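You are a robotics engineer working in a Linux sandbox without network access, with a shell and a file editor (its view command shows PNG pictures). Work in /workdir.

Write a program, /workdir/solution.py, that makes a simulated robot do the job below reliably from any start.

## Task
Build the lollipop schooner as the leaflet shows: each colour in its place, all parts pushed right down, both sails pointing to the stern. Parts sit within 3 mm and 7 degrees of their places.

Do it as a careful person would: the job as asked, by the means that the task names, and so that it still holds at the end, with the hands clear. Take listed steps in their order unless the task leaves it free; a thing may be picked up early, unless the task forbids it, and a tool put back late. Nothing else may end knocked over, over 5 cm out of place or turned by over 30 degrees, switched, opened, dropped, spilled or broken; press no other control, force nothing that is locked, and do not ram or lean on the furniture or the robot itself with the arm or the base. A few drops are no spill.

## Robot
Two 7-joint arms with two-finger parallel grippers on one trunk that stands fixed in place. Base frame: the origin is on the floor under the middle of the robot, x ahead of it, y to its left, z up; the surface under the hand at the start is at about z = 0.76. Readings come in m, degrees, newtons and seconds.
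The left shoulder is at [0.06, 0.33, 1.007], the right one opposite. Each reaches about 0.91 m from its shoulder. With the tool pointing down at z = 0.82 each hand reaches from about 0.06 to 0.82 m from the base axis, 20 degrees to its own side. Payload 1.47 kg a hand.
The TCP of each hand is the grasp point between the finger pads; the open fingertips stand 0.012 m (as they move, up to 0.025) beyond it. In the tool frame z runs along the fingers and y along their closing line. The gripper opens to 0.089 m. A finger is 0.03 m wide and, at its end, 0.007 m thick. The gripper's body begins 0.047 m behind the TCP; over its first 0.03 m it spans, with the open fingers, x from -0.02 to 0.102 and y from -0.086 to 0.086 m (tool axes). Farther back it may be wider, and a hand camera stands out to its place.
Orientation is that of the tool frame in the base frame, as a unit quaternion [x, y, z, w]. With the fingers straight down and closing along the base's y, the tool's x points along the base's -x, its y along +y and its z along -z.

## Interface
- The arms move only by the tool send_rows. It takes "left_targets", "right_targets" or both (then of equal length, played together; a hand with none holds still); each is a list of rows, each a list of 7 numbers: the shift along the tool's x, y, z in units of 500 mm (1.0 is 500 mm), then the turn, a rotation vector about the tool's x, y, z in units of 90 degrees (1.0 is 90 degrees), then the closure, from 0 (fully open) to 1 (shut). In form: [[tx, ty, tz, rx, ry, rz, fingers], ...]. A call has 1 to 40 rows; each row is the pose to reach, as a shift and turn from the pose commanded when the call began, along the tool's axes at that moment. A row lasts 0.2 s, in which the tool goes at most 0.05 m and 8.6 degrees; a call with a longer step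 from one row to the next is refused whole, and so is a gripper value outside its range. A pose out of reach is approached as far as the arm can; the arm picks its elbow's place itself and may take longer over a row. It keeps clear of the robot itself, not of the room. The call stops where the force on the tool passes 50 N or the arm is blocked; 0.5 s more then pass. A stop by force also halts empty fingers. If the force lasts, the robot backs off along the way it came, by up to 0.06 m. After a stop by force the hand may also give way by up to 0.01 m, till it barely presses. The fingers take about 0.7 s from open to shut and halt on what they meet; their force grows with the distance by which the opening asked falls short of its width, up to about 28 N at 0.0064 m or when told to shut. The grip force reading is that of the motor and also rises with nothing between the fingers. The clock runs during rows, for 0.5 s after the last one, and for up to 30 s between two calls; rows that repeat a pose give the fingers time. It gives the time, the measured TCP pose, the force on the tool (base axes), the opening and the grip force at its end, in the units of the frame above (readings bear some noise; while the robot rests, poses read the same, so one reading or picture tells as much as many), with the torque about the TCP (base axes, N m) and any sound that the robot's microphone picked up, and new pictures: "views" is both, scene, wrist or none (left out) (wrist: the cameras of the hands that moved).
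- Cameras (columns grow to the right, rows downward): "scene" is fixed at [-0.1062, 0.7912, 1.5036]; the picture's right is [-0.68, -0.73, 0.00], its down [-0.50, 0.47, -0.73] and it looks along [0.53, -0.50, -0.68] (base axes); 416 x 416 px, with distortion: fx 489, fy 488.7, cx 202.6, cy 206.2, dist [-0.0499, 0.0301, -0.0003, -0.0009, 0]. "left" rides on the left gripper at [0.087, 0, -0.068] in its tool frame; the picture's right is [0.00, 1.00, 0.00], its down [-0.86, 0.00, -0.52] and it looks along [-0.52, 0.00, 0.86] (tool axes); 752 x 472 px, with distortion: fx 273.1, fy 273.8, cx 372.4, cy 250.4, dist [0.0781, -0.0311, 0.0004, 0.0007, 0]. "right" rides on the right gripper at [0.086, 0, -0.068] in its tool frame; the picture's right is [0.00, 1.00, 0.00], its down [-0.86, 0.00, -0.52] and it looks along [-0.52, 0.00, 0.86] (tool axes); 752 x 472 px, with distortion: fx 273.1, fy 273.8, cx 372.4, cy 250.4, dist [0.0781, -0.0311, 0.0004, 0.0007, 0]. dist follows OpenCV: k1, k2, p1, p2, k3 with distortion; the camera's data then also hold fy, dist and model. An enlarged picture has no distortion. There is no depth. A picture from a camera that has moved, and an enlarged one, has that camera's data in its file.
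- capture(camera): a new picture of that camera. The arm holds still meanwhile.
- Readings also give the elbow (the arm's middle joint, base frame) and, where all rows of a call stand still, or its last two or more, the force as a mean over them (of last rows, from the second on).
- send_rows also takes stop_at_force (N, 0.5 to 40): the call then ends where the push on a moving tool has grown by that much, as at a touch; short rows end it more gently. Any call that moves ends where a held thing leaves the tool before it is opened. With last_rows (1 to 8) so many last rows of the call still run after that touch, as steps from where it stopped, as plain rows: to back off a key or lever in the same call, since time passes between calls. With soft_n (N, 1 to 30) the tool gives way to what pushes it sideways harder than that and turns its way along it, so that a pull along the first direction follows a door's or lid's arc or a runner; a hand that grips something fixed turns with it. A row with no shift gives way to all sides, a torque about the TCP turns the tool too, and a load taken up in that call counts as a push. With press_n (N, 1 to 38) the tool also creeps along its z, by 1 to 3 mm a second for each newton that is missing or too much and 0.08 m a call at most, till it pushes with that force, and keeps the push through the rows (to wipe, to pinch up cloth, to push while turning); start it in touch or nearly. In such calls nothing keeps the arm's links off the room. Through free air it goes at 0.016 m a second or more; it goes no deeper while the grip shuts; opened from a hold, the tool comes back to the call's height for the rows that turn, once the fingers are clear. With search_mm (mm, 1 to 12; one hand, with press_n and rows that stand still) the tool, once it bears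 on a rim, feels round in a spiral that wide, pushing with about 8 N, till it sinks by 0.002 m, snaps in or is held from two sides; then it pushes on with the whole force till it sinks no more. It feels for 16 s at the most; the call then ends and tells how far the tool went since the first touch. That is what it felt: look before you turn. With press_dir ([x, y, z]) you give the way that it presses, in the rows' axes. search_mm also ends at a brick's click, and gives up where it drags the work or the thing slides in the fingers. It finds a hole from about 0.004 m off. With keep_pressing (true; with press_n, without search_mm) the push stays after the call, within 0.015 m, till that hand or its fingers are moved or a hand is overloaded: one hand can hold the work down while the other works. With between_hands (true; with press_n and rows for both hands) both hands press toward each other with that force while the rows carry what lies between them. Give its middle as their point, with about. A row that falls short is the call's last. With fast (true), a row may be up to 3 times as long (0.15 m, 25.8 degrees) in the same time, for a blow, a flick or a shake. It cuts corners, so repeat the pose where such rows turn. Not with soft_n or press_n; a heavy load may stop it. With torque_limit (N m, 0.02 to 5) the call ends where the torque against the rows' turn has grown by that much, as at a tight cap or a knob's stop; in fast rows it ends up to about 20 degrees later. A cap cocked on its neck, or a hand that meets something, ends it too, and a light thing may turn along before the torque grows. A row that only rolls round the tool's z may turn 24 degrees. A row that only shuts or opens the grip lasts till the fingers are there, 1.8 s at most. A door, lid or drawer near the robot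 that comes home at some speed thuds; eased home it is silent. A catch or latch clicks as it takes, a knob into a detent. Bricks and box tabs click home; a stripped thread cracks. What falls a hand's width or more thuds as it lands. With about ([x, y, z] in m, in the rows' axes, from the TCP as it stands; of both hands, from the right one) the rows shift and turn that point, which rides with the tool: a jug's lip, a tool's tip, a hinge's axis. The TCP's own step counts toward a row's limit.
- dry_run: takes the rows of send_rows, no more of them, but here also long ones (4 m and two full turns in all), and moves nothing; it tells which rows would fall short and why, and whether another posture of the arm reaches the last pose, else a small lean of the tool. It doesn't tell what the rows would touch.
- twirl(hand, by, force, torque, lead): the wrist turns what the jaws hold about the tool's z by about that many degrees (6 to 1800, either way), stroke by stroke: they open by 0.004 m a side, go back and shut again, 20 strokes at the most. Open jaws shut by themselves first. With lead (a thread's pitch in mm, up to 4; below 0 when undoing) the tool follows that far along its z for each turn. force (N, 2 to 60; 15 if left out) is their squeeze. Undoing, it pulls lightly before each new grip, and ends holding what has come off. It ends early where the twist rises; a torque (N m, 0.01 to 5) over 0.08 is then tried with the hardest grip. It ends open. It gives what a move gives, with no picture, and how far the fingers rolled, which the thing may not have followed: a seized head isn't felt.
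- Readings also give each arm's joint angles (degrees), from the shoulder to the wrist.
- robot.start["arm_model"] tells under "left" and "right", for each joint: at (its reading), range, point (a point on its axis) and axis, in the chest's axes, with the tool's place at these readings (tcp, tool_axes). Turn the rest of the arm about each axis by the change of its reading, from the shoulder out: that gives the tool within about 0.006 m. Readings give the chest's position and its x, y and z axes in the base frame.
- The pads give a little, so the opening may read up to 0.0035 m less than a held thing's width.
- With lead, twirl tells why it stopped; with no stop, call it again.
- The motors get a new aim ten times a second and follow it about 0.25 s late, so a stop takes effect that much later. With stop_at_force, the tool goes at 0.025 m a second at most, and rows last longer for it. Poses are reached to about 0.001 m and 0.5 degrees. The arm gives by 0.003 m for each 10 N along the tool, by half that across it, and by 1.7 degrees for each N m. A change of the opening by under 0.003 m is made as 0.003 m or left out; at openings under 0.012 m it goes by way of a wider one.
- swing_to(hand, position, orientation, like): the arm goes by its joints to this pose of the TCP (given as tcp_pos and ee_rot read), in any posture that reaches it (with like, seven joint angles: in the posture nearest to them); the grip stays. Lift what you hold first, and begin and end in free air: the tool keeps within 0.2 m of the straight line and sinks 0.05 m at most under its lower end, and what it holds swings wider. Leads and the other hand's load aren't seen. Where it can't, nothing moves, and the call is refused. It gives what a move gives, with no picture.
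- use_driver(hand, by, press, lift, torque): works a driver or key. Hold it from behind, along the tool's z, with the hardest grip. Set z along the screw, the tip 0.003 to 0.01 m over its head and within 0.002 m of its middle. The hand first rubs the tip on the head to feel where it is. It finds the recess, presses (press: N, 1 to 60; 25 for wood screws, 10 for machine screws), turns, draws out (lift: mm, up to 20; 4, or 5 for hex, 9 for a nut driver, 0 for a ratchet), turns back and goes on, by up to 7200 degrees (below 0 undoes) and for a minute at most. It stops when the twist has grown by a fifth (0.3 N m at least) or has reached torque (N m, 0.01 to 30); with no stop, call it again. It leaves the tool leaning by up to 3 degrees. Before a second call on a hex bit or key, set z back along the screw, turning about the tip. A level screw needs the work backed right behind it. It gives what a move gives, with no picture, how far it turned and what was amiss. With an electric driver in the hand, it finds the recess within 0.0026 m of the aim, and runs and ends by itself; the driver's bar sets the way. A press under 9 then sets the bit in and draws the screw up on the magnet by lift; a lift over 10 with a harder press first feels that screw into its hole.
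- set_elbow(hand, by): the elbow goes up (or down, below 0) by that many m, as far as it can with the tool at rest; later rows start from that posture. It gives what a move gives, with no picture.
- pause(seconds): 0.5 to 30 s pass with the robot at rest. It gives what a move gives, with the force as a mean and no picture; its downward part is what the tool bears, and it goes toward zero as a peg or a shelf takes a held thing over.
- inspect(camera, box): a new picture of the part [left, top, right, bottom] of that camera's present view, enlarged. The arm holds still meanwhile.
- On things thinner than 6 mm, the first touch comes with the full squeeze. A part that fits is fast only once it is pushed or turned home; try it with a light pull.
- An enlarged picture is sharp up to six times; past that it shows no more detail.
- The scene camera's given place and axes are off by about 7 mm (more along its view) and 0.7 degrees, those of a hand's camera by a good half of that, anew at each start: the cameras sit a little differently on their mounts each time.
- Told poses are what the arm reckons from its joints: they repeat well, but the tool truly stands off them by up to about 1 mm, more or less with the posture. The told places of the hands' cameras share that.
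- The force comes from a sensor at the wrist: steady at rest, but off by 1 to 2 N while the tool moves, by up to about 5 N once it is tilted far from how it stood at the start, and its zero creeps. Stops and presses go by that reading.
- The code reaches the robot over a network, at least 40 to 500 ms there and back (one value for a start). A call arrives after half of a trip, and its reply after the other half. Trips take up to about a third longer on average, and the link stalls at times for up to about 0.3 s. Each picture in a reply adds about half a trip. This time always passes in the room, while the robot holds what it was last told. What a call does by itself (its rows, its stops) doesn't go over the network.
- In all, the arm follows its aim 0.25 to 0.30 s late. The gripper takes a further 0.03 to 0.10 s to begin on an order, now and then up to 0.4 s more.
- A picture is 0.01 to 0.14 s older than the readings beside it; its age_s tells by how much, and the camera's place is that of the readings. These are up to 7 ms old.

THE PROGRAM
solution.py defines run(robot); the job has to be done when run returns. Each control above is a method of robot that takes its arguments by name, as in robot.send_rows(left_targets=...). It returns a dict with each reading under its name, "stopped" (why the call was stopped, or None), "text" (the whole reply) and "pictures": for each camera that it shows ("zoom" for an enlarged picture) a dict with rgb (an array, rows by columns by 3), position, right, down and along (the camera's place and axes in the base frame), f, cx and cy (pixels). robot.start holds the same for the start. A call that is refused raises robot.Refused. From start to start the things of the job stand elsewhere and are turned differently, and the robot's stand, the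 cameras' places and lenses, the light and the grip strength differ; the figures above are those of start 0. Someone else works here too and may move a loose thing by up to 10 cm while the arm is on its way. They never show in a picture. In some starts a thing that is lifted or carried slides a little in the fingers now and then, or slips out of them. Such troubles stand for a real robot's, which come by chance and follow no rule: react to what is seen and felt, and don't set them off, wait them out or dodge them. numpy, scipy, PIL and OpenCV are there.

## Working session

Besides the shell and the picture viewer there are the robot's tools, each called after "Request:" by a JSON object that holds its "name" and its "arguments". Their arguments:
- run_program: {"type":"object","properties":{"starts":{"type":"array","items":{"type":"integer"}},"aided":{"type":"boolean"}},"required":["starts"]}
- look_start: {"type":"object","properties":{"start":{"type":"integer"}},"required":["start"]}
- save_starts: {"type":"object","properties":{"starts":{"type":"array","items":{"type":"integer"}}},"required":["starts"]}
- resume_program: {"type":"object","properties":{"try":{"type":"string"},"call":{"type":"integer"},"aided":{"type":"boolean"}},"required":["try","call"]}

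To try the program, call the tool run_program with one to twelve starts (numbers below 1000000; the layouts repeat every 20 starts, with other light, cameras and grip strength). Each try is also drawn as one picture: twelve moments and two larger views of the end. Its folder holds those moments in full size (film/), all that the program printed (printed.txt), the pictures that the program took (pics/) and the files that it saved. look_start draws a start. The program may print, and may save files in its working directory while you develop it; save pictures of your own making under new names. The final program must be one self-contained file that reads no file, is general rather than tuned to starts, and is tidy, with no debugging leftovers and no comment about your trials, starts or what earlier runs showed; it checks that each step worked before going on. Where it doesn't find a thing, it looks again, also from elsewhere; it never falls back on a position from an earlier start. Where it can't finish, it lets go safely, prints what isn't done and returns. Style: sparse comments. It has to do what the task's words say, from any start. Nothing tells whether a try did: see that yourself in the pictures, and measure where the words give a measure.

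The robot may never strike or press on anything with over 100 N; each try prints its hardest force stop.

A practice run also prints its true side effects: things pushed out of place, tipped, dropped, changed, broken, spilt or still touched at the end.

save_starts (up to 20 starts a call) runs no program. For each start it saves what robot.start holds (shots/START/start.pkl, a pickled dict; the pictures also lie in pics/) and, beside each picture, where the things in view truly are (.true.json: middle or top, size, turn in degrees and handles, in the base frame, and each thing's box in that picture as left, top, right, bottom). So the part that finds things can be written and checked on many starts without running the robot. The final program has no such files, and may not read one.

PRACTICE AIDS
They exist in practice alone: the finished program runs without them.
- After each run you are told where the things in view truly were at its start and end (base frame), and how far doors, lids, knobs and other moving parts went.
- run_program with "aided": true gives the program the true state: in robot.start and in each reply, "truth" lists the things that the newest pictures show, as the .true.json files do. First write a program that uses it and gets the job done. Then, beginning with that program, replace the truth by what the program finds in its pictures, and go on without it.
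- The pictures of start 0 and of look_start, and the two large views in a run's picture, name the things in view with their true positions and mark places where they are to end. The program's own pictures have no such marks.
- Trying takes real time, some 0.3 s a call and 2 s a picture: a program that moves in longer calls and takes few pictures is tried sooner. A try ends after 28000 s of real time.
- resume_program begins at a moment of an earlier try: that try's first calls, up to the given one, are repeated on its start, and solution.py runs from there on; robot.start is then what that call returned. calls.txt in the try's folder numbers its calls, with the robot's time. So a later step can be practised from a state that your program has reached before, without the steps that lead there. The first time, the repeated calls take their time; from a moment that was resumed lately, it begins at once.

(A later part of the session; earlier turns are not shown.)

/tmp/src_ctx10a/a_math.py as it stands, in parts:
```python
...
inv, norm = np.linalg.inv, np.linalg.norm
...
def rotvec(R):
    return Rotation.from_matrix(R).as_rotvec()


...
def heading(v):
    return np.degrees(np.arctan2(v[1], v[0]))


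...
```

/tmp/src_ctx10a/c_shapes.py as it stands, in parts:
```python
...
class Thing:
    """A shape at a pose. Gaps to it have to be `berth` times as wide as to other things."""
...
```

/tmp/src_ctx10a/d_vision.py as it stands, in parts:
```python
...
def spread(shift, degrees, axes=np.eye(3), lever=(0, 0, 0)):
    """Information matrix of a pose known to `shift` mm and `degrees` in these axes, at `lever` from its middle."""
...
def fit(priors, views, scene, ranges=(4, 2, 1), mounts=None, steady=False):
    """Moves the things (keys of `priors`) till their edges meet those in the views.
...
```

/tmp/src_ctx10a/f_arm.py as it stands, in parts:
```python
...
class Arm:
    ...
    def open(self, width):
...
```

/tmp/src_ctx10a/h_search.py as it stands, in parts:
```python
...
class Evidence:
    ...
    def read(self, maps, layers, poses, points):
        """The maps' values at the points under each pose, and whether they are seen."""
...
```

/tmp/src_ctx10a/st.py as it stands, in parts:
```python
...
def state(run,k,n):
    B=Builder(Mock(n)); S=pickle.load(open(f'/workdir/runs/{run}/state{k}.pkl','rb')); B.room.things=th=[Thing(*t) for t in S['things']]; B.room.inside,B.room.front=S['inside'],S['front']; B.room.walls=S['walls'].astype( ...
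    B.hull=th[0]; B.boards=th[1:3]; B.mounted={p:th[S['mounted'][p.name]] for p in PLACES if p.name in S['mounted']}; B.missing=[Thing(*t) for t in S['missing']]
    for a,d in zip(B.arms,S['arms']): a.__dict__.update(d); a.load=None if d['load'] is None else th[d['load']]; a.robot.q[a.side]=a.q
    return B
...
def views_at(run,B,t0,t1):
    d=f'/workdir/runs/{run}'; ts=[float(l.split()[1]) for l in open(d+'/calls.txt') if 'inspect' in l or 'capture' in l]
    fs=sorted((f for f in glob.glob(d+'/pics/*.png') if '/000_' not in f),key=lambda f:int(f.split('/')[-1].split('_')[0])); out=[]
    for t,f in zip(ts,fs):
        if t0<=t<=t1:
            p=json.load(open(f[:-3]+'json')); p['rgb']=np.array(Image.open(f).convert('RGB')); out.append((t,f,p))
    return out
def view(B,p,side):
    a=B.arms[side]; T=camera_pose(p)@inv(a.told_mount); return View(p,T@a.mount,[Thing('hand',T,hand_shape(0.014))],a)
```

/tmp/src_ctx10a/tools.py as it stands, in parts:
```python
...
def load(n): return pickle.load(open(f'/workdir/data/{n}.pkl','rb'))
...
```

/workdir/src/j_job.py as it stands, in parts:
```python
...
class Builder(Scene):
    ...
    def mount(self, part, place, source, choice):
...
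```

View /workdir/v/a.jpg

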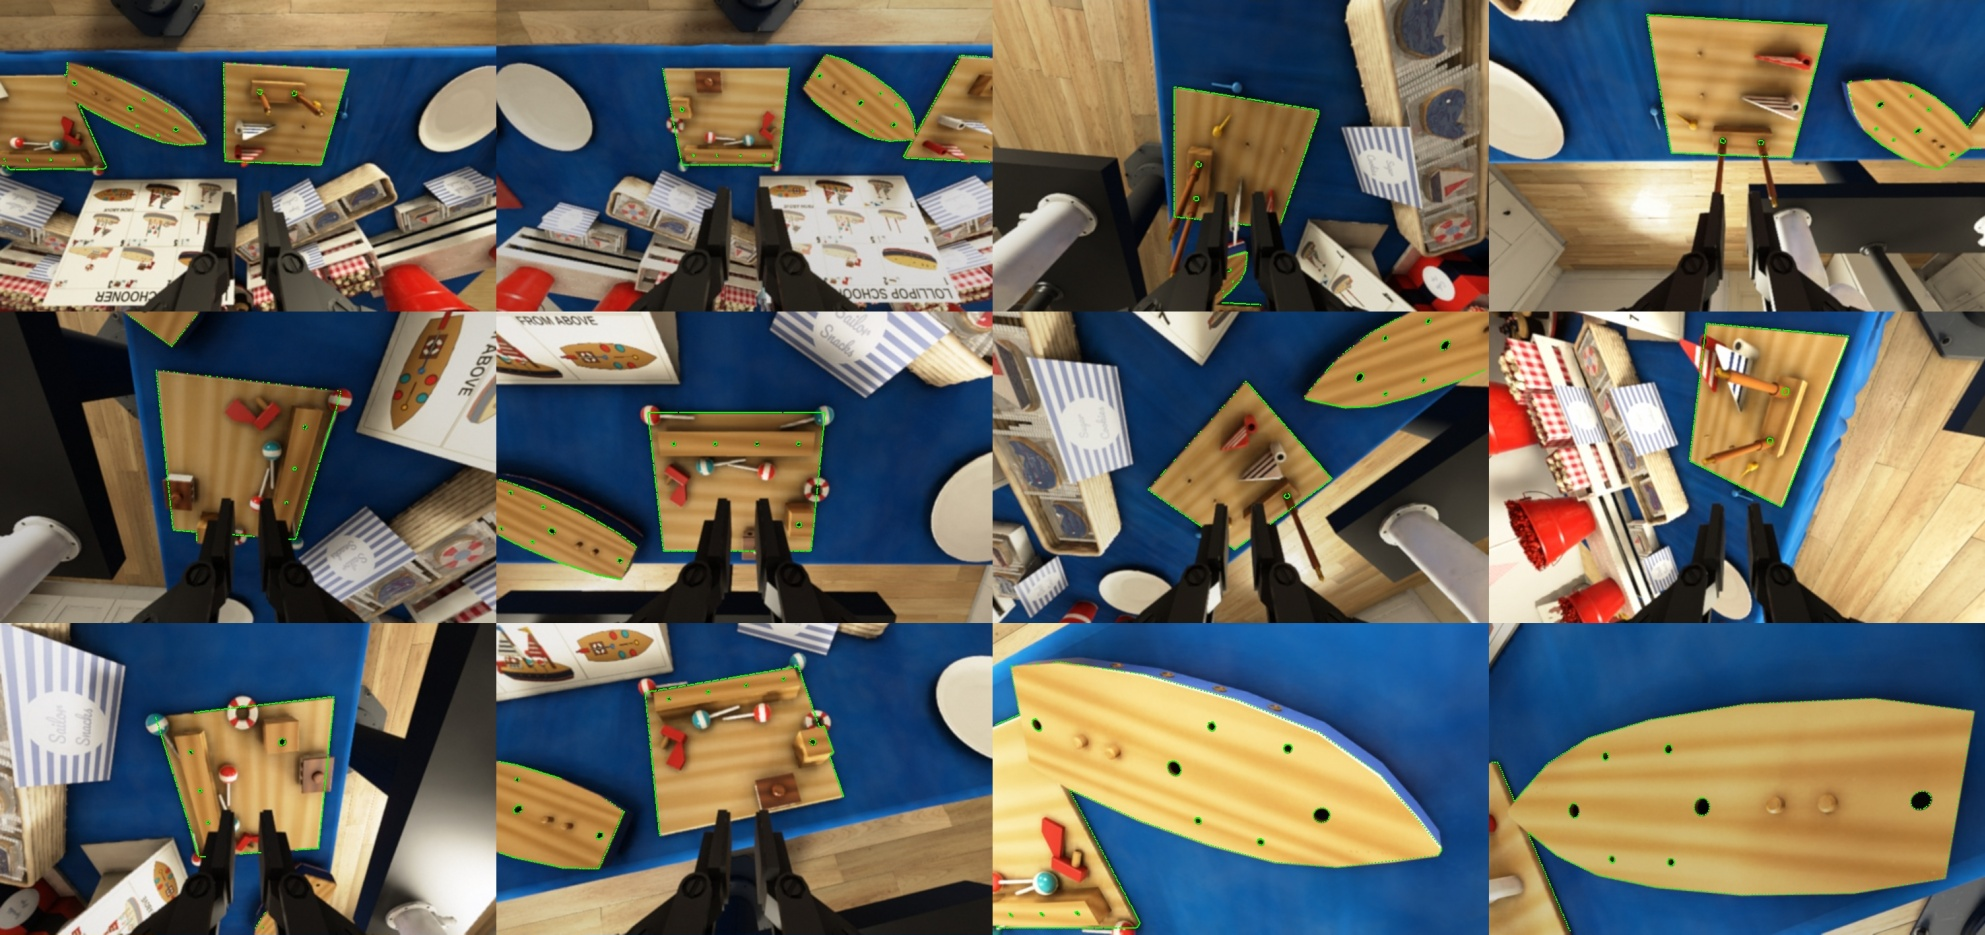

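```bash
cd /workdir; export OMP_NUM_THREADS=1 OPENBLAS_NUM_THREADS=1; cat > /tmp/c.py <<'EOF'
exec(open('/workdir/src/st.py').read())
run='040_start101'; B=state(run,114,21); d=f'/workdir/runs/{run}'
for a in B.arms:
    p=json.load(open(f'{d}/pics/000_{a.side}.json'))
    print(a.side,(a.told_mount[:3,3]*1e3),[k for k in p])
    print('  cal',(inv(a.told_mount)@a.mount)[:3,3]*1e3,np.degrees(rotvec((inv(a.told_mount)@a.mount)[:3,:3]))*100)
F=B.room.things[:3]
print([ (t.middle*1e3,heading(t.T[:,0])) for t in F])
for t,f,p in views_at(run,B,0,830):
    if 'zoom' in f: continue
    side=int('right' in f); v=view(B,p,side); T0=v.T.copy(); s=''
    b=F[1] if side or t>100 else F[2]
    th=Thing(b.kind,b.T.copy()); fit({th:spread(8,2)},[v,v],[],(6,4,2,1.5),steady=True)
    D=th.T@inv(b.T)
    print(round(t),f.split('/')[-1],'eye',v.eye*1e3,'along',v.T[:3,2]*100,'board moved',(th.middle-b.middle)*1e3,np.degrees(rotvec(D[:3,:3]))*100,round(th.support,2))
EOF
python3 /tmp/c.py
```

```text
left [ 86.8   0.5 -68.2] ['position', 'right', 'down', 'along', 'f', 'cx', 'cy', 'fy', 'dist', 'model', 'age_s']
  cal [-1.4 -2.1  1.8] [38.   3.9 31.4]
right [ 86.8   0.1 -68.5] ['position', 'right', 'down', 'along', 'f', 'cx', 'cy', 'fy', 'dist', 'model', 'age_s']
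  cal [ 0.1 -0.1  7.4] [38.  -1.3 -9.2]
[(array([416.5, 191.7, 789.3]), np.float64(61.8463570070295)), (array([ 463.8, -115.5,  785.9]), np.float64(0.1523487581666193)), (array([448.5, 502.8, 782.8]), np.float64(-2.9938200635544994))]
9 008_left.png eye [ 302.6  418.5 1225.4] along [ 50.8  -0.1 -86.1] board moved [-1.6 -0.7 -1.2] [ 11.9 -26.3  -5.8] 0.8
10 009_right.png eye [ 306.8  -80.3 1222.1] along [ 51.2   0.  -85.9] board moved [-6.4  2.4 -1.2] [-9.5 24.8  4.5] 0.79
15 012_right.png eye [ 454.9   28.1 1042.5] along [  4.6 -46.4 -88.5] board moved [-1.8  4.1 -1.3] [25.3 -2.8 -5.3] 0.74
19 014_right.png eye [ 559.5 -124.  1072.5] along [-23.9   0.  -97.1] board moved [ 0.8 -0.2 -0.9] [-19.4  -7.8   3.9] 0.74
22 017_right.png eye [ 453.8 -275.7 1042.6] along [  4.9  46.5 -88.4] board moved [-3.8 -1.8 -1.8] [-27.9  14.7  -3.7] 0.76
24 019_right.png eye [ 319.   -92.1 1042.7] along [ 24.2  -5.5 -96.9] board moved [-0.  -1.2  1.2] [-5.3  4.8 -7. ] 0.83
27 022_left.png eye [ 432.   684.8 1089.6] along [  4.9 -45.8 -88.8] board moved [-0.6  0.8 -2.4] [ 15.3 -13.5  -3.3] 0.79
30 024_left.png eye [ 559.9  503.2 1124.3] along [-58.5   0.3 -81.1] board moved [ 1.   0.9 -1.8] [12.9  7.7 -4.6] 0.84
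32 027_left.png eye [ 576.   367.5 1089.4] along [-31.3  34.  -88.7] board moved [ 1.1 -0.4 -2.2] [5.5 4.8 1.6] 0.83
35 029_left.png eye [ 275.8  464.  1090. ] along [ 43.2  40.1 -80.8] board moved [ 1.2 -0.5 -1.7] [48.6 -3.4 -6.2] 0.8
375 231_right.png eye [ 554.1  -82.7 1001.4] along [  4.8 -46.5 -88.4] board moved [-1.6  3.1 -1.2] [20.1 -2.3 -4.1] 0.83
378 233_right.png eye [ 703.3 -216.7 1001.1] along [-47.2   0.2 -88.2] board moved [-5.1  0.3 -4.4] [ 50.6 -67.8 -41.2] 0.71
382 235_right.png eye [ 554.2 -351.6 1001.1] along [  4.6  46.9 -88.2] board moved [-3.2  2.1 -3.2] [-63.2  83.7  28.2] 0.78
384 237_right.png eye [ 436.1 -244.9 1000.9] along [ 42.9  40.7 -80.7] board moved [-1.9 -2.6 -1.3] [-23.9   9.6 -14.3] 0.83
557 317_left.png eye [ 543.5  296.2 1001.3] along [ -0.5 -72.3 -69.1] board moved [-3.  -9.3 -3.2] [ 92.5  45.3 -75.5] 0.81
561 319_left.png eye [ 637.8  168.7 1000.9] along [-47.2  -0.3 -88.2] board moved [-2.6 -6.2 -3.9] [ 28.1 -11.1 -27.3] 0.82
564 321_left.png eye [557.9  -3.6 964.9] along [-15.9  65.4 -74. ] board moved [-0.6  0.6 -0.4] [-28.4 -29.8 -12.5] 0.85
570 324_left.png eye [ 393.3   87.7 1001.2] along [ 68.4  22.9 -69.2] board moved [ 2.3 -4.3 -5. ] [ 8.4 26.2 27.1] 0.88
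677 366_right.png eye [ 492.6   41.4 1001.4] along [  4.8 -46.4 -88.5] board moved [-1.7  3.3 -1.7] [13.6 -1.9 -8.8] 0.88
680 368_right.png eye [ 642.   -93.2 1001. ] along [-46.9   0.  -88.3] board moved [-0.8 -0.6 -1.5] [  3.6 -14.1  -2.3] 0.84
684 370_right.png eye [ 493.  -227.6 1001. ] along [  4.6  46.6 -88.3] board moved [-3.5 -1.7 -1.7] [-19.7  17.3   0. ] 0.87
691 373_right.png eye [ 352.1  -60.4 1037.9] along [ 74.9 -16.  -64.3] board moved [-4.9  1.7 -2. ] [33.8 29.1  8.7] 0.87
735 383_right.png eye [ 492.8   41.7 1001.2] along [  5.4 -46.5 -88.4] board moved [-2.   3.1 -2. ] [ 5.9  4.5 -6.5] 0.87
738 385_right.png eye [ 642.   -92.3 1000.8] along [-47.2  -0.3 -88.2] board moved [-1.3 -0.4 -1.3] [  9.5 -12.6   2.4] 0.84
741 387_right.png eye [ 492.9 -226.9 1000.7] along [  4.8  46.8 -88.3] board moved [-3.6 -1.7 -1.8] [-22.8  13.8  -0.8] 0.87
748 390_right.png eye [ 352.5  -59.4 1038.3] along [ 74.6 -15.9 -64.7] board moved [-4.8  1.9 -1.9] [34.3 28.  10.6] 0.86
805 403_right.png eye [ 492.2   43.4 1000.8] along [  5.2 -46.3 -88.5] board moved [-1.7  3.2 -2. ] [12.9  2.3 -6.1] 0.87
809 405_right.png eye [ 641.7  -89.2 1001.5] along [-46.9  -0.3 -88.3] board moved [-0.9 -0.5 -1.2] [ 32.7 -17.4 -14.4] 0.82
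813 407_right.png eye [ 492.1 -224.7 1001.5] along [  4.8  46.8 -88.3] board moved [-3.7 -1.6 -1.4] [-20.3   6.2  -1.1] 0.87
820 410_right.png eye [ 351.5  -57.7 1038.2] along [ 74.8 -15.8 -64.4] board moved [-4.9  1.6 -1.7] [37.  30.1 11.8] 0.85
```

```bash
cd /workdir; export OMP_NUM_THREADS=1 OPENBLAS_NUM_THREADS=1; cat > /tmp/c.py <<'EOF'
exec(open('/workdir/src/st.py').read())
run='040_start101'; B=state(run,114,21); d=f'/workdir/runs/{run}'
F=B.room.things[:3]
for a in B.arms:
    p=json.load(open(f'{d}/pics/000_{a.side}.json')); a.told_mount=a.told_mount
P=views_at(run,B,0,50); print([f.split('/')[-1] for t,f,p in P])
sides=[0,1,1,1,1,1,0,0,0,0,0,1]
V=[view(B,p,s) for (t,f,p),s in zip(P,sides)]
T0=[v.T.copy() for v in V]; M0=[a.mount.copy() for a in B.arms]
fit({t: spread([5, 5, 0.2], [0.05, 0.05, 1]) for t in F}, V, [], (9, 5, 3, 2, 1.5,1.5),{arm: spread(5, 0.4) for arm in B.arms})
for a,M in zip(B.arms,M0): D=inv(M)@a.mount; print(a.side,D[:3,3]*1e3,np.degrees(rotvec(D[:3,:3]))*100)
for v,T in zip(V,T0):
    a=v.arm; D=inv(T@inv(M0[B.arms.index(a)])@a.mount)@v.T
    print(a.side,'slack cam',D[:3,3]*1e3,np.degrees(rotvec(D[:3,:3]))*100,'world',T[:3,:3]@D[:3,3]*1e3,T[:3,:3]@np.degrees(rotvec(D[:3,:3]))*100,'down',T[:3,1]*100)
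print([ (t.middle*1e3,heading(t.T[:,0])) for t in F])
EOF
python3 /tmp/c.py
```

```text
['008_left.png', '009_right.png', '012_right.png', '014_right.png', '017_right.png', '019_right.png', '022_left.png', '024_left.png', '027_left.png', '029_left.png', '036_zoom.png', '038_zoom.png']
left [ 1.2  0.4 -0.3] [-7.9 -7.8 11.2]
right [-0.9  2.   1.2] [-16.3  -2.7   7. ]
left slack cam [-0.  0. -0.] [ 0. -0. -0.] world [ 0. -0.  0.] [0. 0. 0.] down [86.1 -0.6 50.8]
right slack cam [0.4 0.  0.7] [-10.8  -9.9   5.6] world [ 0.4  0.4 -0.6] [ -5.6 -10.8  -9.8] down [85.9 -0.1 51.2]
right slack cam [1.1 0.1 0.1] [-6.9 -5.1  2.6] world [ 1.1 -0.   0. ] [-7.2  2.6 -4.6] down [  9.2 -88.   46.6]
right slack cam [-0.1  0.5 -0.5] [ 9.9 -3.3  2.9] world [-0.3  0.1  0.6] [ 2.6 -9.9 -3.6] down [-97.1  -0.3  23.9]
right slack cam [-0.4  0.1 -0.3] [-7.7 -7.4  1.9] world [ 0.3 -0.1  0.3] [ 7.1 -6.4 -5.1] down [ 8.8 87.9 46.8]
right slack cam [-0.6 -0.  -0.1] [11.5 -0.3 -6.1] world [0.1 0.6 0.1] [ -3.5 -11.    6.1] down [-94.8  19.9 -24.8]
left slack cam [-0.2  0.4 -0.3] [-4.6 -2.3  1.6] world [-0.1 -0.3  0.4] [-4.7  0.8 -2.4] down [  8.8 -88.3  46.1]
left slack cam [0.1 0.2 0.2] [-3.  -1.2 -3.3] world [-0.3 -0.1  0. ] [3. 3. 2.] down [-81.1   0.5  58.5]
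left slack cam [-0.1  0.2 -0.2] [-7.6 -1.5 -1.8] world [-0.   0.1  0.3] [7.2 3.4 0.9] down [-58.8  66.4  46.2]
left slack cam [-0.3 -0.3 -0.4] [ 4.7 -1.9 -3.3] world [ 0.2 -0.4  0.4] [-4.6 -3.8 -0.3] down [-35.  90.  26.]
left slack cam [ 0.2 -0.2  0. ] [ 4.4  0.5 -2.6] world [-0.1  0.2 -0.3] [0.4 5.1 0.5] down [78.8 -2.4 61.5]
right slack cam [-0.6 -0.6  0.2] [-0.1 25.3 -5. ] world [0.8 0.4 0. ] [-22.8   5.7  10.5] down [-90.6  33.9  25.6]
[(array([417. , 191.8, 789.2]), np.float64(61.70225402964178)), (array([ 462.1, -114.6,  786. ]), np.float64(0.01817078246919471)), (array([448.4, 502.9, 782.7]), np.float64(-3.169614499648944))]
```

Request:
{"name": "save_starts", "arguments": {"starts": [101]}}

```text
shots/101: start.pkl, pics/000_scene.true.json, pics/000_right.true.json, pics/000_left.true.json
```

```bash
cd /workdir; export OMP_NUM_THREADS=1 OPENBLAS_NUM_THREADS=1; sed -i 's/state(run,114,21)/state(run,114,101)/' /tmp/c.py; python3 /tmp/c.py | cut -c1-100
```

```text
['008_left.png', '009_right.png', '012_right.png', '014_right.png', '017_right.png', '019_right.png'
left [ 0.5 -0.  -0.1] [ 1.8 -7.4 15.2]
right [-1.5  1.8  1.2] [ 2.4 -1.1 10.9]
left slack cam [-0.  0. -0.] [ 0.  0. -0.] world [-0. -0.  0.] [0. 0. 0.] down [86.  -0.6 51. ]
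right slack cam [0.4 0.  0.7] [ -9.8 -10.7   5.8] world [ 0.4  0.4 -0.6] [ -6.1  -9.8 -10.5] down [8
right slack cam [1.  0.2 0.1] [-5.6 -5.1  3.9] world [ 1.1 -0.1 -0. ] [-5.9  2.1 -5.8] down [  9.2 -
right slack cam [-0.   0.3 -0.5] [ 8.3 -2.9  2.8] world [-0.2  0.   0.5] [ 2.2 -8.2 -3.4] down [-97.
right slack cam [-0.4  0.2 -0.4] [-4.1 -6.4  0.2] world [ 0.4 -0.   0.4] [ 3.5 -5.9 -3.1] down [ 8.8
right slack cam [-0.5 -0.  -0.1] [11.  -0.3 -5.5] world [0.1 0.5 0.1] [ -3.3 -10.5   5.5] down [-94.
left slack cam [-0.2  0.4 -0.3] [-4.4 -2.1  1.4] world [-0.1 -0.3  0.4] [-4.5  0.7 -2.2] down [  8.9
left slack cam [0.1 0.2 0.2] [-3.  -1.4 -3.5] world [-0.3 -0.1 -0. ] [3.2 3.  2. ] down [-81.    0.4
left slack cam [-0.1  0.2 -0.1] [-7.4 -1.5 -2. ] world [-0.1  0.1  0.2] [7.  3.3 1. ] down [-58.8  6
left slack cam [-0.3 -0.3 -0.4] [ 4.6 -2.  -3. ] world [ 0.2 -0.4  0.4] [-4.4 -3.8 -0.6] down [-35.1
left slack cam [ 0.2 -0.2  0. ] [ 4.4  0.6 -2.3] world [-0.1  0.2 -0.2] [0.7 5.  0.3] down [78.7 -2.
right slack cam [-0.6 -0.6  0.2] [ 0.8 25.1 -4.4] world [0.8 0.4 0. ] [-23.1   5.3   9.6] down [-90.
[(array([417. , 191.7, 789.2]), np.float64(61.70063878644358)), (array([ 462.1, -114.6,  786. ]), np
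```

```bash
cd /workdir && ls && ls src && wc -l src/*.py solution.py && cat build.sh && cat hook.py
```

```text
__pycache__
bb.sh
build.sh
chk.py
data
dd.sh
dr.sh
hook.py
lg.sh
ov.py
pics
pp.sh
runs
shots
solution.py
src
start0
tr.sh
v
a_math.py
b_kin.py
blocked.py
c_shapes.py
cal.py
close.py
close0.py
d_vision.py
det.py
dev0.py
dev1.py
dev2.py
dev_collect.py
dry.py
e_room.py
f_arm.py
g_find.py
gather.py
gmm.py
h_search.py
i_plan.py
j_job.py
label.py
lg.py
meas.py
mock.py
plan0.py
shapefit.py
sheet.py
st.py
sub.py
tools.py
why.py
zdev.py
   115 src/a_math.py
   100 src/b_kin.py
    21 src/blocked.py
   295 src/c_shapes.py
    12 src/cal.py
    11 src/close.py
    14 src/close0.py
   234 src/d_vision.py
    24 src/det.py
    35 src/dev0.py
    47 src/dev1.py
    27 src/dev2.py
    52 src/dev_collect.py
    54 src/dry.py
    56 src/e_room.py
   334 src/f_arm.py
    73 src/g_find.py
    37 src/gather.py
    33 src/gmm.py
   226 src/h_search.py
   350 src/i_plan.py
   671 src/j_job.py
    22 src/label.py
     7 src/lg.py
    29 src/meas.py
    23 src/mock.py
    22 src/plan0.py
    64 src/shapefit.py
    11 src/sheet.py
    17 src/st.py
     4 src/sub.py
    57 src/tools.py
    16 src/why.py
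   124 src/zdev.py
  2454 solution.py
  5671 total
#!/bin/bash
# build.sh [extra files]: solution.py from src/[a-y]_*.py
cd /workdir; cat src/[a-y]_*.py "$@" > solution.py; python3 -m py_compile solution.py
t=robot.start['time']; f={503:'040_start103/state272',547:'040_start103/state295',625:'040_start101/state310'}
restore(B,'/workdir/runs/'+f[min(f,key=lambda k:abs(k-t))]+'.pkl'); DEV['B']=B
n=len(B.mounted)
for k in range(4):
    B.attempt(B.work)
    if len(B.mounted)>n: break
print('mounted',n,len(B.mounted))
```

```bash
cd /workdir && cat src/h_search.py; cat /tmp/c.py
```

```text
# ---------------------------------------------------------------- finding parts

KEY_COLOURS = {'rudder': RED, 'cabin': BROWN, 'lifebuoy': RED, 'mast': BROWN, 'red lollipop': RED, 'teal lollipop': TEAL,
               'white sail': WHITE, 'red sail': RED, 'blue pennant': BLUE, 'yellow pennant': YELLOW}
MATCH, PENNANT_ENDS = 2.8, ((0, -1), (21, 1))
WAYS = np.array([level(137.5 * k, np.degrees(np.arcsin(k / 75 - 0.993))) for k in range(150)])


class Evidence:
    """What a view says for or against each colour, over and above the things known so far."""

    def __init__(self, view, room, things, corners):
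        self.view = view
        uv, depth = view.project(corners)
        low, high = np.clip([uv.min(0), uv.max(0)], [[0, 0], [8, 8]], [view.size - 9, view.size - 1])
        step = max(1.0, 0.5 * MM * view.f[0] / max(depth.mean(), 0.05))
        self.shape = ((high - low)[::-1] / step / 2).astype(int).clip(2) * 2
        self.per_mm = view.f[0] * MM / max(depth.mean(), 0.05) / step
        uv = low + step * np.indices(self.shape)[::-1].transpose(1, 2, 0)
        self.K = np.vstack([np.column_stack([np.diag(view.f), view.centre - low]) / step + 0.5 * np.outer([1, 1], Z), Z])
        rgb = sample(cv2.GaussianBlur(view.rgb, (0, 0), 0.4 * step), uv)
        self.chance, self.glare = COLOURS[view.cells(rgb)], rgb.min(2) > 215
        self.rays = view.rays(uv[::2, ::2] + step / 2)
        self.far = (room.table - view.eye[2]) / np.minimum(self.rays[:, 2], -1e-3)
        spot = view.eye + self.rays * self.far[:, None]
        self.colour = np.where((room.depth(spot) > -0.004) | (spot[:, 0] < room.front), ANY, CLOTH)
        self.add(list(things) + view.hands)

    def add(self, things):
        def spread_out(values):
            return values.reshape(self.shape // 2).repeat(2, 0).repeat(2, 1)

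        for thing in things:
            thing.cast(self.view.eye, self.rays, self.far, self.colour)
        self.depth = spread_out(self.far * (self.rays @ self.view.T[:3, 2])).astype(np.float32)
        colour = spread_out(self.colour)
        self.expected = np.where(colour == ANY, 0.4, np.take_along_axis(self.chance, colour[..., None], 2)[..., 0])

    def maps(self, colours, blur, size):
        """Evidence for each colour; patches wider than `size` don't count."""
        maps, window = [], np.ones((int(size / MM * self.per_mm) | 1,) * 2, np.uint8)
        for colour in colours:
            chance = np.ascontiguousarray(self.chance[..., colour])
            wide = cv2.morphologyEx(cv2.blur(cv2.dilate(chance, None), (5, 5)), cv2.MORPH_OPEN, window)
            ratio = (0.03 + 0.95 * chance) / (0.06 + 0.95 * np.maximum(self.expected, wide))
            maps.append(cv2.GaussianBlur(np.log(np.maximum(ratio, 0.7 * self.glare)), (0, 0), blur * self.per_mm))
        return np.array(maps, np.float32)

    def read(self, maps, layers, poses, points):
        """The maps' values at the points under each pose, and whether they are seen."""
        M = (self.K @ (inv(self.view.T) @ poses)[:, :3]).astype(np.float32)
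        x, y, z = (M[:, :, :3] @ points.T.astype(np.float32) + M[:, :, 3:]).transpose(1, 0, 2)
        z = np.maximum(z, 0.01)
        x, y = x / z, y / z
        seen = (x >= 0) & (y >= 0) & (x < self.shape[1]) & (y < self.shape[0])
        pixel = (y.astype(np.int32) * self.shape[1] + x.astype(np.int32)) * seen
        seen &= z < self.depth.ravel()[pixel] + 2 * MM
        return maps.ravel()[pixel + layers * self.depth.size] * seen, seen


@functools.cache
class Model:
    """What the search needs to know of a kind of part: spots on its surface, and how it tends to lie."""

    def __init__(self, kind):
        self.shape = shape = SHAPES[kind]
        skin = RNG.permutation(shape.skin[shape.skin[:, 6] != ANY])
        self.area, skin = len(skin) * (shape.grain / MM) ** 2, skin[:400]
        gaps, order = np.ones(len(skin)), []
        for _ in skin:
            order.append(gaps.argmax())
            gaps = np.minimum(gaps, norm((skin - skin[order[-1]])[:, :6] * np.repeat([1, 2 * MM], 3), axis=1))
        self.skin = skin = skin[order]
        self.bare = np.empty((len(WAYS), len(skin)), np.float32)
        for k, way in enumerate(WAYS):
            far = norm(skin[:, :3] - way, axis=1) - 1.5 * MM
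            self.bare[k] = ~shape.cast(way, unit(skin[:, :3] - way), far, np.zeros(len(skin), int))
        self.centre = np.average([p.middle for p in shape.pieces], 0, [p.hull.volume for p in shape.pieces])
        planes = ConvexHull(shape.corners - self.centre).equations
        anyhow = Rotation.random(1000, 1)
        downs = anyhow.apply(Z)
        for _ in range(30):
            downs = planes[(downs @ planes[:, :3].T / planes[:, 3]).argmin(1), :3]
        self.rests = downs.copy()
        downs[::3] = -Z
        self.downs = np.unique(downs[:45].round(2), axis=0)
        resting = Rotation.from_matrix([aligning(down, -Z)[:3, :3] for down in downs])
        resting = Rotation.from_rotvec(RNG.uniform(0, 2 * np.pi, (1000, 1)) * Z) * resting
        leaning = Rotation.from_rotvec(RNG.normal(0, 0.25, (1000, 3))) * resting
        self.turns = Rotation.concatenate([resting, resting, leaning, anyhow[:500]]).as_matrix()
        self.rim = shape.corners[np.unique((shape.corners @ WAYS[::2].T).argmax(0))]


class Search:
    """Looks for parts round a place, by trying poses against the colours in several views."""

    def __init__(self, room, views, centre, radius, known, aloft=False):
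        self.room, self.views, self.known, self.rejected = room, views, list(known), []
        self.low = np.r_[centre[:2] - radius, centre[2] - radius if aloft else room.table]
        self.high = np.r_[centre[:2] + radius, centre[2] + radius if aloft else room.table + 0.12]
        corners = np.array(box(*zip(self.low - [0.04, 0.04, 0], self.high + [0.04, 0.04, 0.1])))
        self.evidence = [Evidence(view, room, known, corners) for view in views]
        self.base = None if aloft else Relief(room, known, centre, radius + 0.1)

    def scorer(self, kind, blur, count):
        """A function that gives, for poses, the evidence (summed over square millimetres) and the area seen."""
        model = Model(kind)
        skin = model.skin[:count]
        colours, layers = np.unique(skin[:, 6].astype(int), return_inverse=True)
        maps = [e.maps(colours, blur, 1.3 * model.shape.radius) + 0.3 * blur for e in self.evidence]

        def score(poses):
            total, visible = np.zeros(len(poses)), np.zeros(len(poses))
            for e, m in zip(self.evidence, maps):
                way = np.einsum('nij,ni->nj', poses[:, :3, :3], unit(e.view.eye - apply(poses, [model.centre])[:, 0]))
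                facing = np.maximum(way @ skin[:, 3:6].T, 0).astype(np.float32) * model.bare[(way @ WAYS.T).argmax(1), :count]
                values, seen = e.read(m, layers, poses, skin[:, :3])
                total += (facing * values).sum(1)
                visible += (facing * seen).sum(1)
            return total * model.area / len(skin), visible * model.area / len(skin)

        return score

    def strangeness(self, kind, poses):
        """A penalty for poses that are sunk, afloat, unsteady or out of place."""
        if self.base is None:
            return np.zeros(len(poses))
        model = Model(kind)
        over = self.base.height_over(apply(poses, model.rim)).min(1) / MM
        off = np.maximum(self.room.depth(poses[:, :3, 3]), self.room.front - poses[:, 0, 3])
        steady = (-poses[:, 2, :3] @ model.downs.T).max(1)
        return model.area * len(self.views) * (
            np.clip(-over - 2, 0, 10) / 8 + np.clip(over - 3, 0, 20) / 100 + np.clip(off / 0.05 - 0.4, 0, 1)
            + np.minimum(0.1 * np.sqrt(np.abs(1 - steady)), 0.04) + 0.02 * (poses[:, 2, 2] < 0.9))

    def guesses(self, kind, count):
        model, colour = Model(kind), KEY_COLOURS[kind]
        cell = 0.006 if self.high[0] - self.low[0] > 0.25 else 0.004
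        voxels = np.mgrid[tuple(slice(a + 0.004, b, cell) for a, b in zip(self.low, self.high))].reshape(3, -1).T
        maps = [e.maps([colour], 1.5, 1.3 * model.shape.radius) for e in self.evidence]
        heat = sum(e.read(m, 0, np.eye(4)[None], voxels)[0][0] for e, m in zip(self.evidence, maps))
        for thing in (t for t in self.rejected if t.kind == kind and t.support < 0.45):
            heat[norm(voxels - thing.middle, axis=1) < 0.06] = 0
        odds = np.maximum(heat - 0.4 * max(heat.max(), 0), 0).astype(float) ** 3 + 1e-12
        spots = voxels[RNG.choice(len(voxels), count, p=odds / odds.sum())]
        anchors = RNG.choice(model.skin[model.skin[:, 6] == colour], count)
        poses = np.tile(np.eye(4), (count, 1, 1))
        poses[:, :3, :3] = RNG.choice(model.turns, count)
        poses[:, :3, 3] = spots - np.einsum('nij,nj->ni', poses[:, :3, :3], anchors[:, :3] - 2 * MM * anchors[:, 3:6])
        poses[:, 2, 3] -= self.base.height_over(apply(poses, model.rim)).min(1) * (RNG.random(count) < 0.8)
        seats = [t.T @ pose(np.array(p) * MM) @ turn(Z, a) for t in self.known for name, p in SEATS.get(t.kind, [])
                 if name in kind for a in range(0, 360, 10)]
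        return np.concatenate([poses, np.reshape(seats, (-1, 4, 4))])

    def best(self, kind, poses):
        """Improves the most promising poses step by step; gives the one that fits best as a thing."""
        model = Model(kind)
        centre, radius = model.centre, model.shape.radius
        probes = centre + radius * np.eye(4, 3)[2 * model.shape.round:]
        for blur, count, stages in ((2, 60, [(160, 3), (90, 2.2)]), (1, 150, [(50, 1.8), (30, 1.3), (16, 1)]),
                                    (0.5, 400, [(10, 0.7), (8, 0.4), (6, 0)])):
            score = self.scorer(kind, blur, count)
            for keep, size in stages:
                total = score(poses)[0] - self.strangeness(kind, poses)
                order = np.argsort(-total)[:40 * keep]
                marks, chosen, free = apply(poses[order], probes), [], np.ones(len(order), bool)
                while free.any() and len(chosen) < keep:
                    chosen.append(free.argmax())
                    free &= norm(marks - marks[chosen[-1]], axis=2).max(1) > (0.09 - 0.02 * size) * radius ** 0.5
                tries = 30 if size else 1
                poses, total = poses[order[chosen]].repeat(tries, 0), total[order[chosen]]
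                steps = RNG.normal(size=(len(poses), 6)) * size * MM * RNG.uniform(0.3, 1.3, (len(poses), 1))
                steps[::tries] = steps[1::2, 2:5] = 0
                arms = poses[:, :3, :3] @ centre
                poses[:, :3, :3] = Rotation.from_rotvec(steps[:, 3:] / (0.4 * radius)).as_matrix() @ poses[:, :3, :3]
                poses[:, :3, 3] += steps[:, :3] + arms - poses[:, :3, :3] @ centre
        things = [Thing(kind, T) for T in poses[total >= total[0] - 0.3 * abs(total[0])]]
        for thing in things:
            fit({thing: spread(2, 8)}, self.views, self.known, (3, 2, 1.5), steady=True)
        poses = np.array([thing.T for thing in things])
        for thing, total, visible, penalty in zip(things, *score(poses), self.strangeness(kind, poses)):
            thing.quality = (total - 0.2 * visible) / MATCH / max(visible, 0.3 * model.area)
            thing.score = max(total - 0.2 * visible - penalty, 0.1 * total) * thing.support ** 3
        return max(things, key=lambda t: t.score)

    def find(self, kinds, hints=()):
        """As many of the listed parts as the views show."""
        missing, found = list(kinds), []
        while missing:
            options = []
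            for kind in sorted(set(missing)):
                former = [t.T for t in hints if t.kind == kind]
                options.append(self.best(kind, np.concatenate([self.guesses(kind, 8000), np.reshape(former, (-1, 4, 4))])))
            options.sort(key=lambda t: -t.score)
            hints, taken = list(hints) + [t for t in options if t.support > 0.45], []
            for thing in options:
                if thing.quality < 0.15 or thing.support < 0.5 or thing.quality + thing.support < 0.85:
                    self.rejected.append(thing)
                    if sum(t.kind == thing.kind for t in self.rejected) > 3 and not taken:
                        missing = [kind for kind in missing if kind != thing.kind]
                elif all(clearance(thing.shape, thing.T[None], [t])[0] > 0.006 for t in taken):
                    taken.append(thing)
                    missing.remove(thing.kind)
            for e in self.evidence:
                e.add(taken)
            found += taken
            self.known += taken
        return found


def turn_over(thing, views, scene):
    """A pennant has nearly the same outline either way up: turns it over if the dark hole shows at its other end."""
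    if 'pennant' not in thing.kind:
        return False
    ring, others, doubt = np.array([level(a) for a in range(0, 360, 30)]), [t for t in scene if t is not thing], 0
    for view, (z, outward) in itertools.product(views, PENNANT_ENDS):
        points = apply(thing.T, MM * np.vstack([r * ring + z * Z for r in (1, 2.6, 5.3)]))
        facing = outward * thing.T[:3, 2] @ unit(view.eye - points[0])
        if facing > 0.35 and view.sees(points, others, 3).all():
            light = np.log(sample(view.rgb, view.project(points)[0]).sum(1) + 30).reshape(3, -1).mean(1)
            doubt += outward * facing * (np.clip(light[2] - light[:2].mean(), 0, 0.4) - 0.17)
    if doubt > 0.05:
        thing.T = thing.T @ about(10.5 * MM * Z, turn(X, 180))
    return doubt > 0.05
exec(open('/workdir/src/st.py').read())
run='040_start101'; B=state(run,114,101); d=f'/workdir/runs/{run}'
F=B.room.things[:3]
for a in B.arms:
    p=json.load(open(f'{d}/pics/000_{a.side}.json')); a.told_mount=a.told_mount
P=views_at(run,B,0,50); print([f.split('/')[-1] for t,f,p in P])
sides=[0,1,1,1,1,1,0,0,0,0,0,1]
V=[view(B,p,s) for (t,f,p),s in zip(P,sides)]
T0=[v.T.copy() for v in V]; M0=[a.mount.copy() for a in B.arms]
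fit({t: spread([5, 5, 0.2], [0.05, 0.05, 1]) for t in F}, V, [], (9, 5, 3, 2, 1.5,1.5),{arm: spread(5, 0.4) for arm in B.arms})
for a,M in zip(B.arms,M0): D=inv(M)@a.mount; print(a.side,D[:3,3]*1e3,np.degrees(rotvec(D[:3,:3]))*100)
for v,T in zip(V,T0):
    a=v.arm; D=inv(T@inv(M0[B.arms.index(a)])@a.mount)@v.T
    print(a.side,'slack cam',D[:3,3]*1e3,np.degrees(rotvec(D[:3,:3]))*100,'world',T[:3,:3]@D[:3,3]*1e3,T[:3,:3]@np.degrees(rotvec(D[:3,:3]))*100,'down',T[:3,1]*100)
print([ (t.middle*1e3,heading(t.T[:,0])) for t in F])
```

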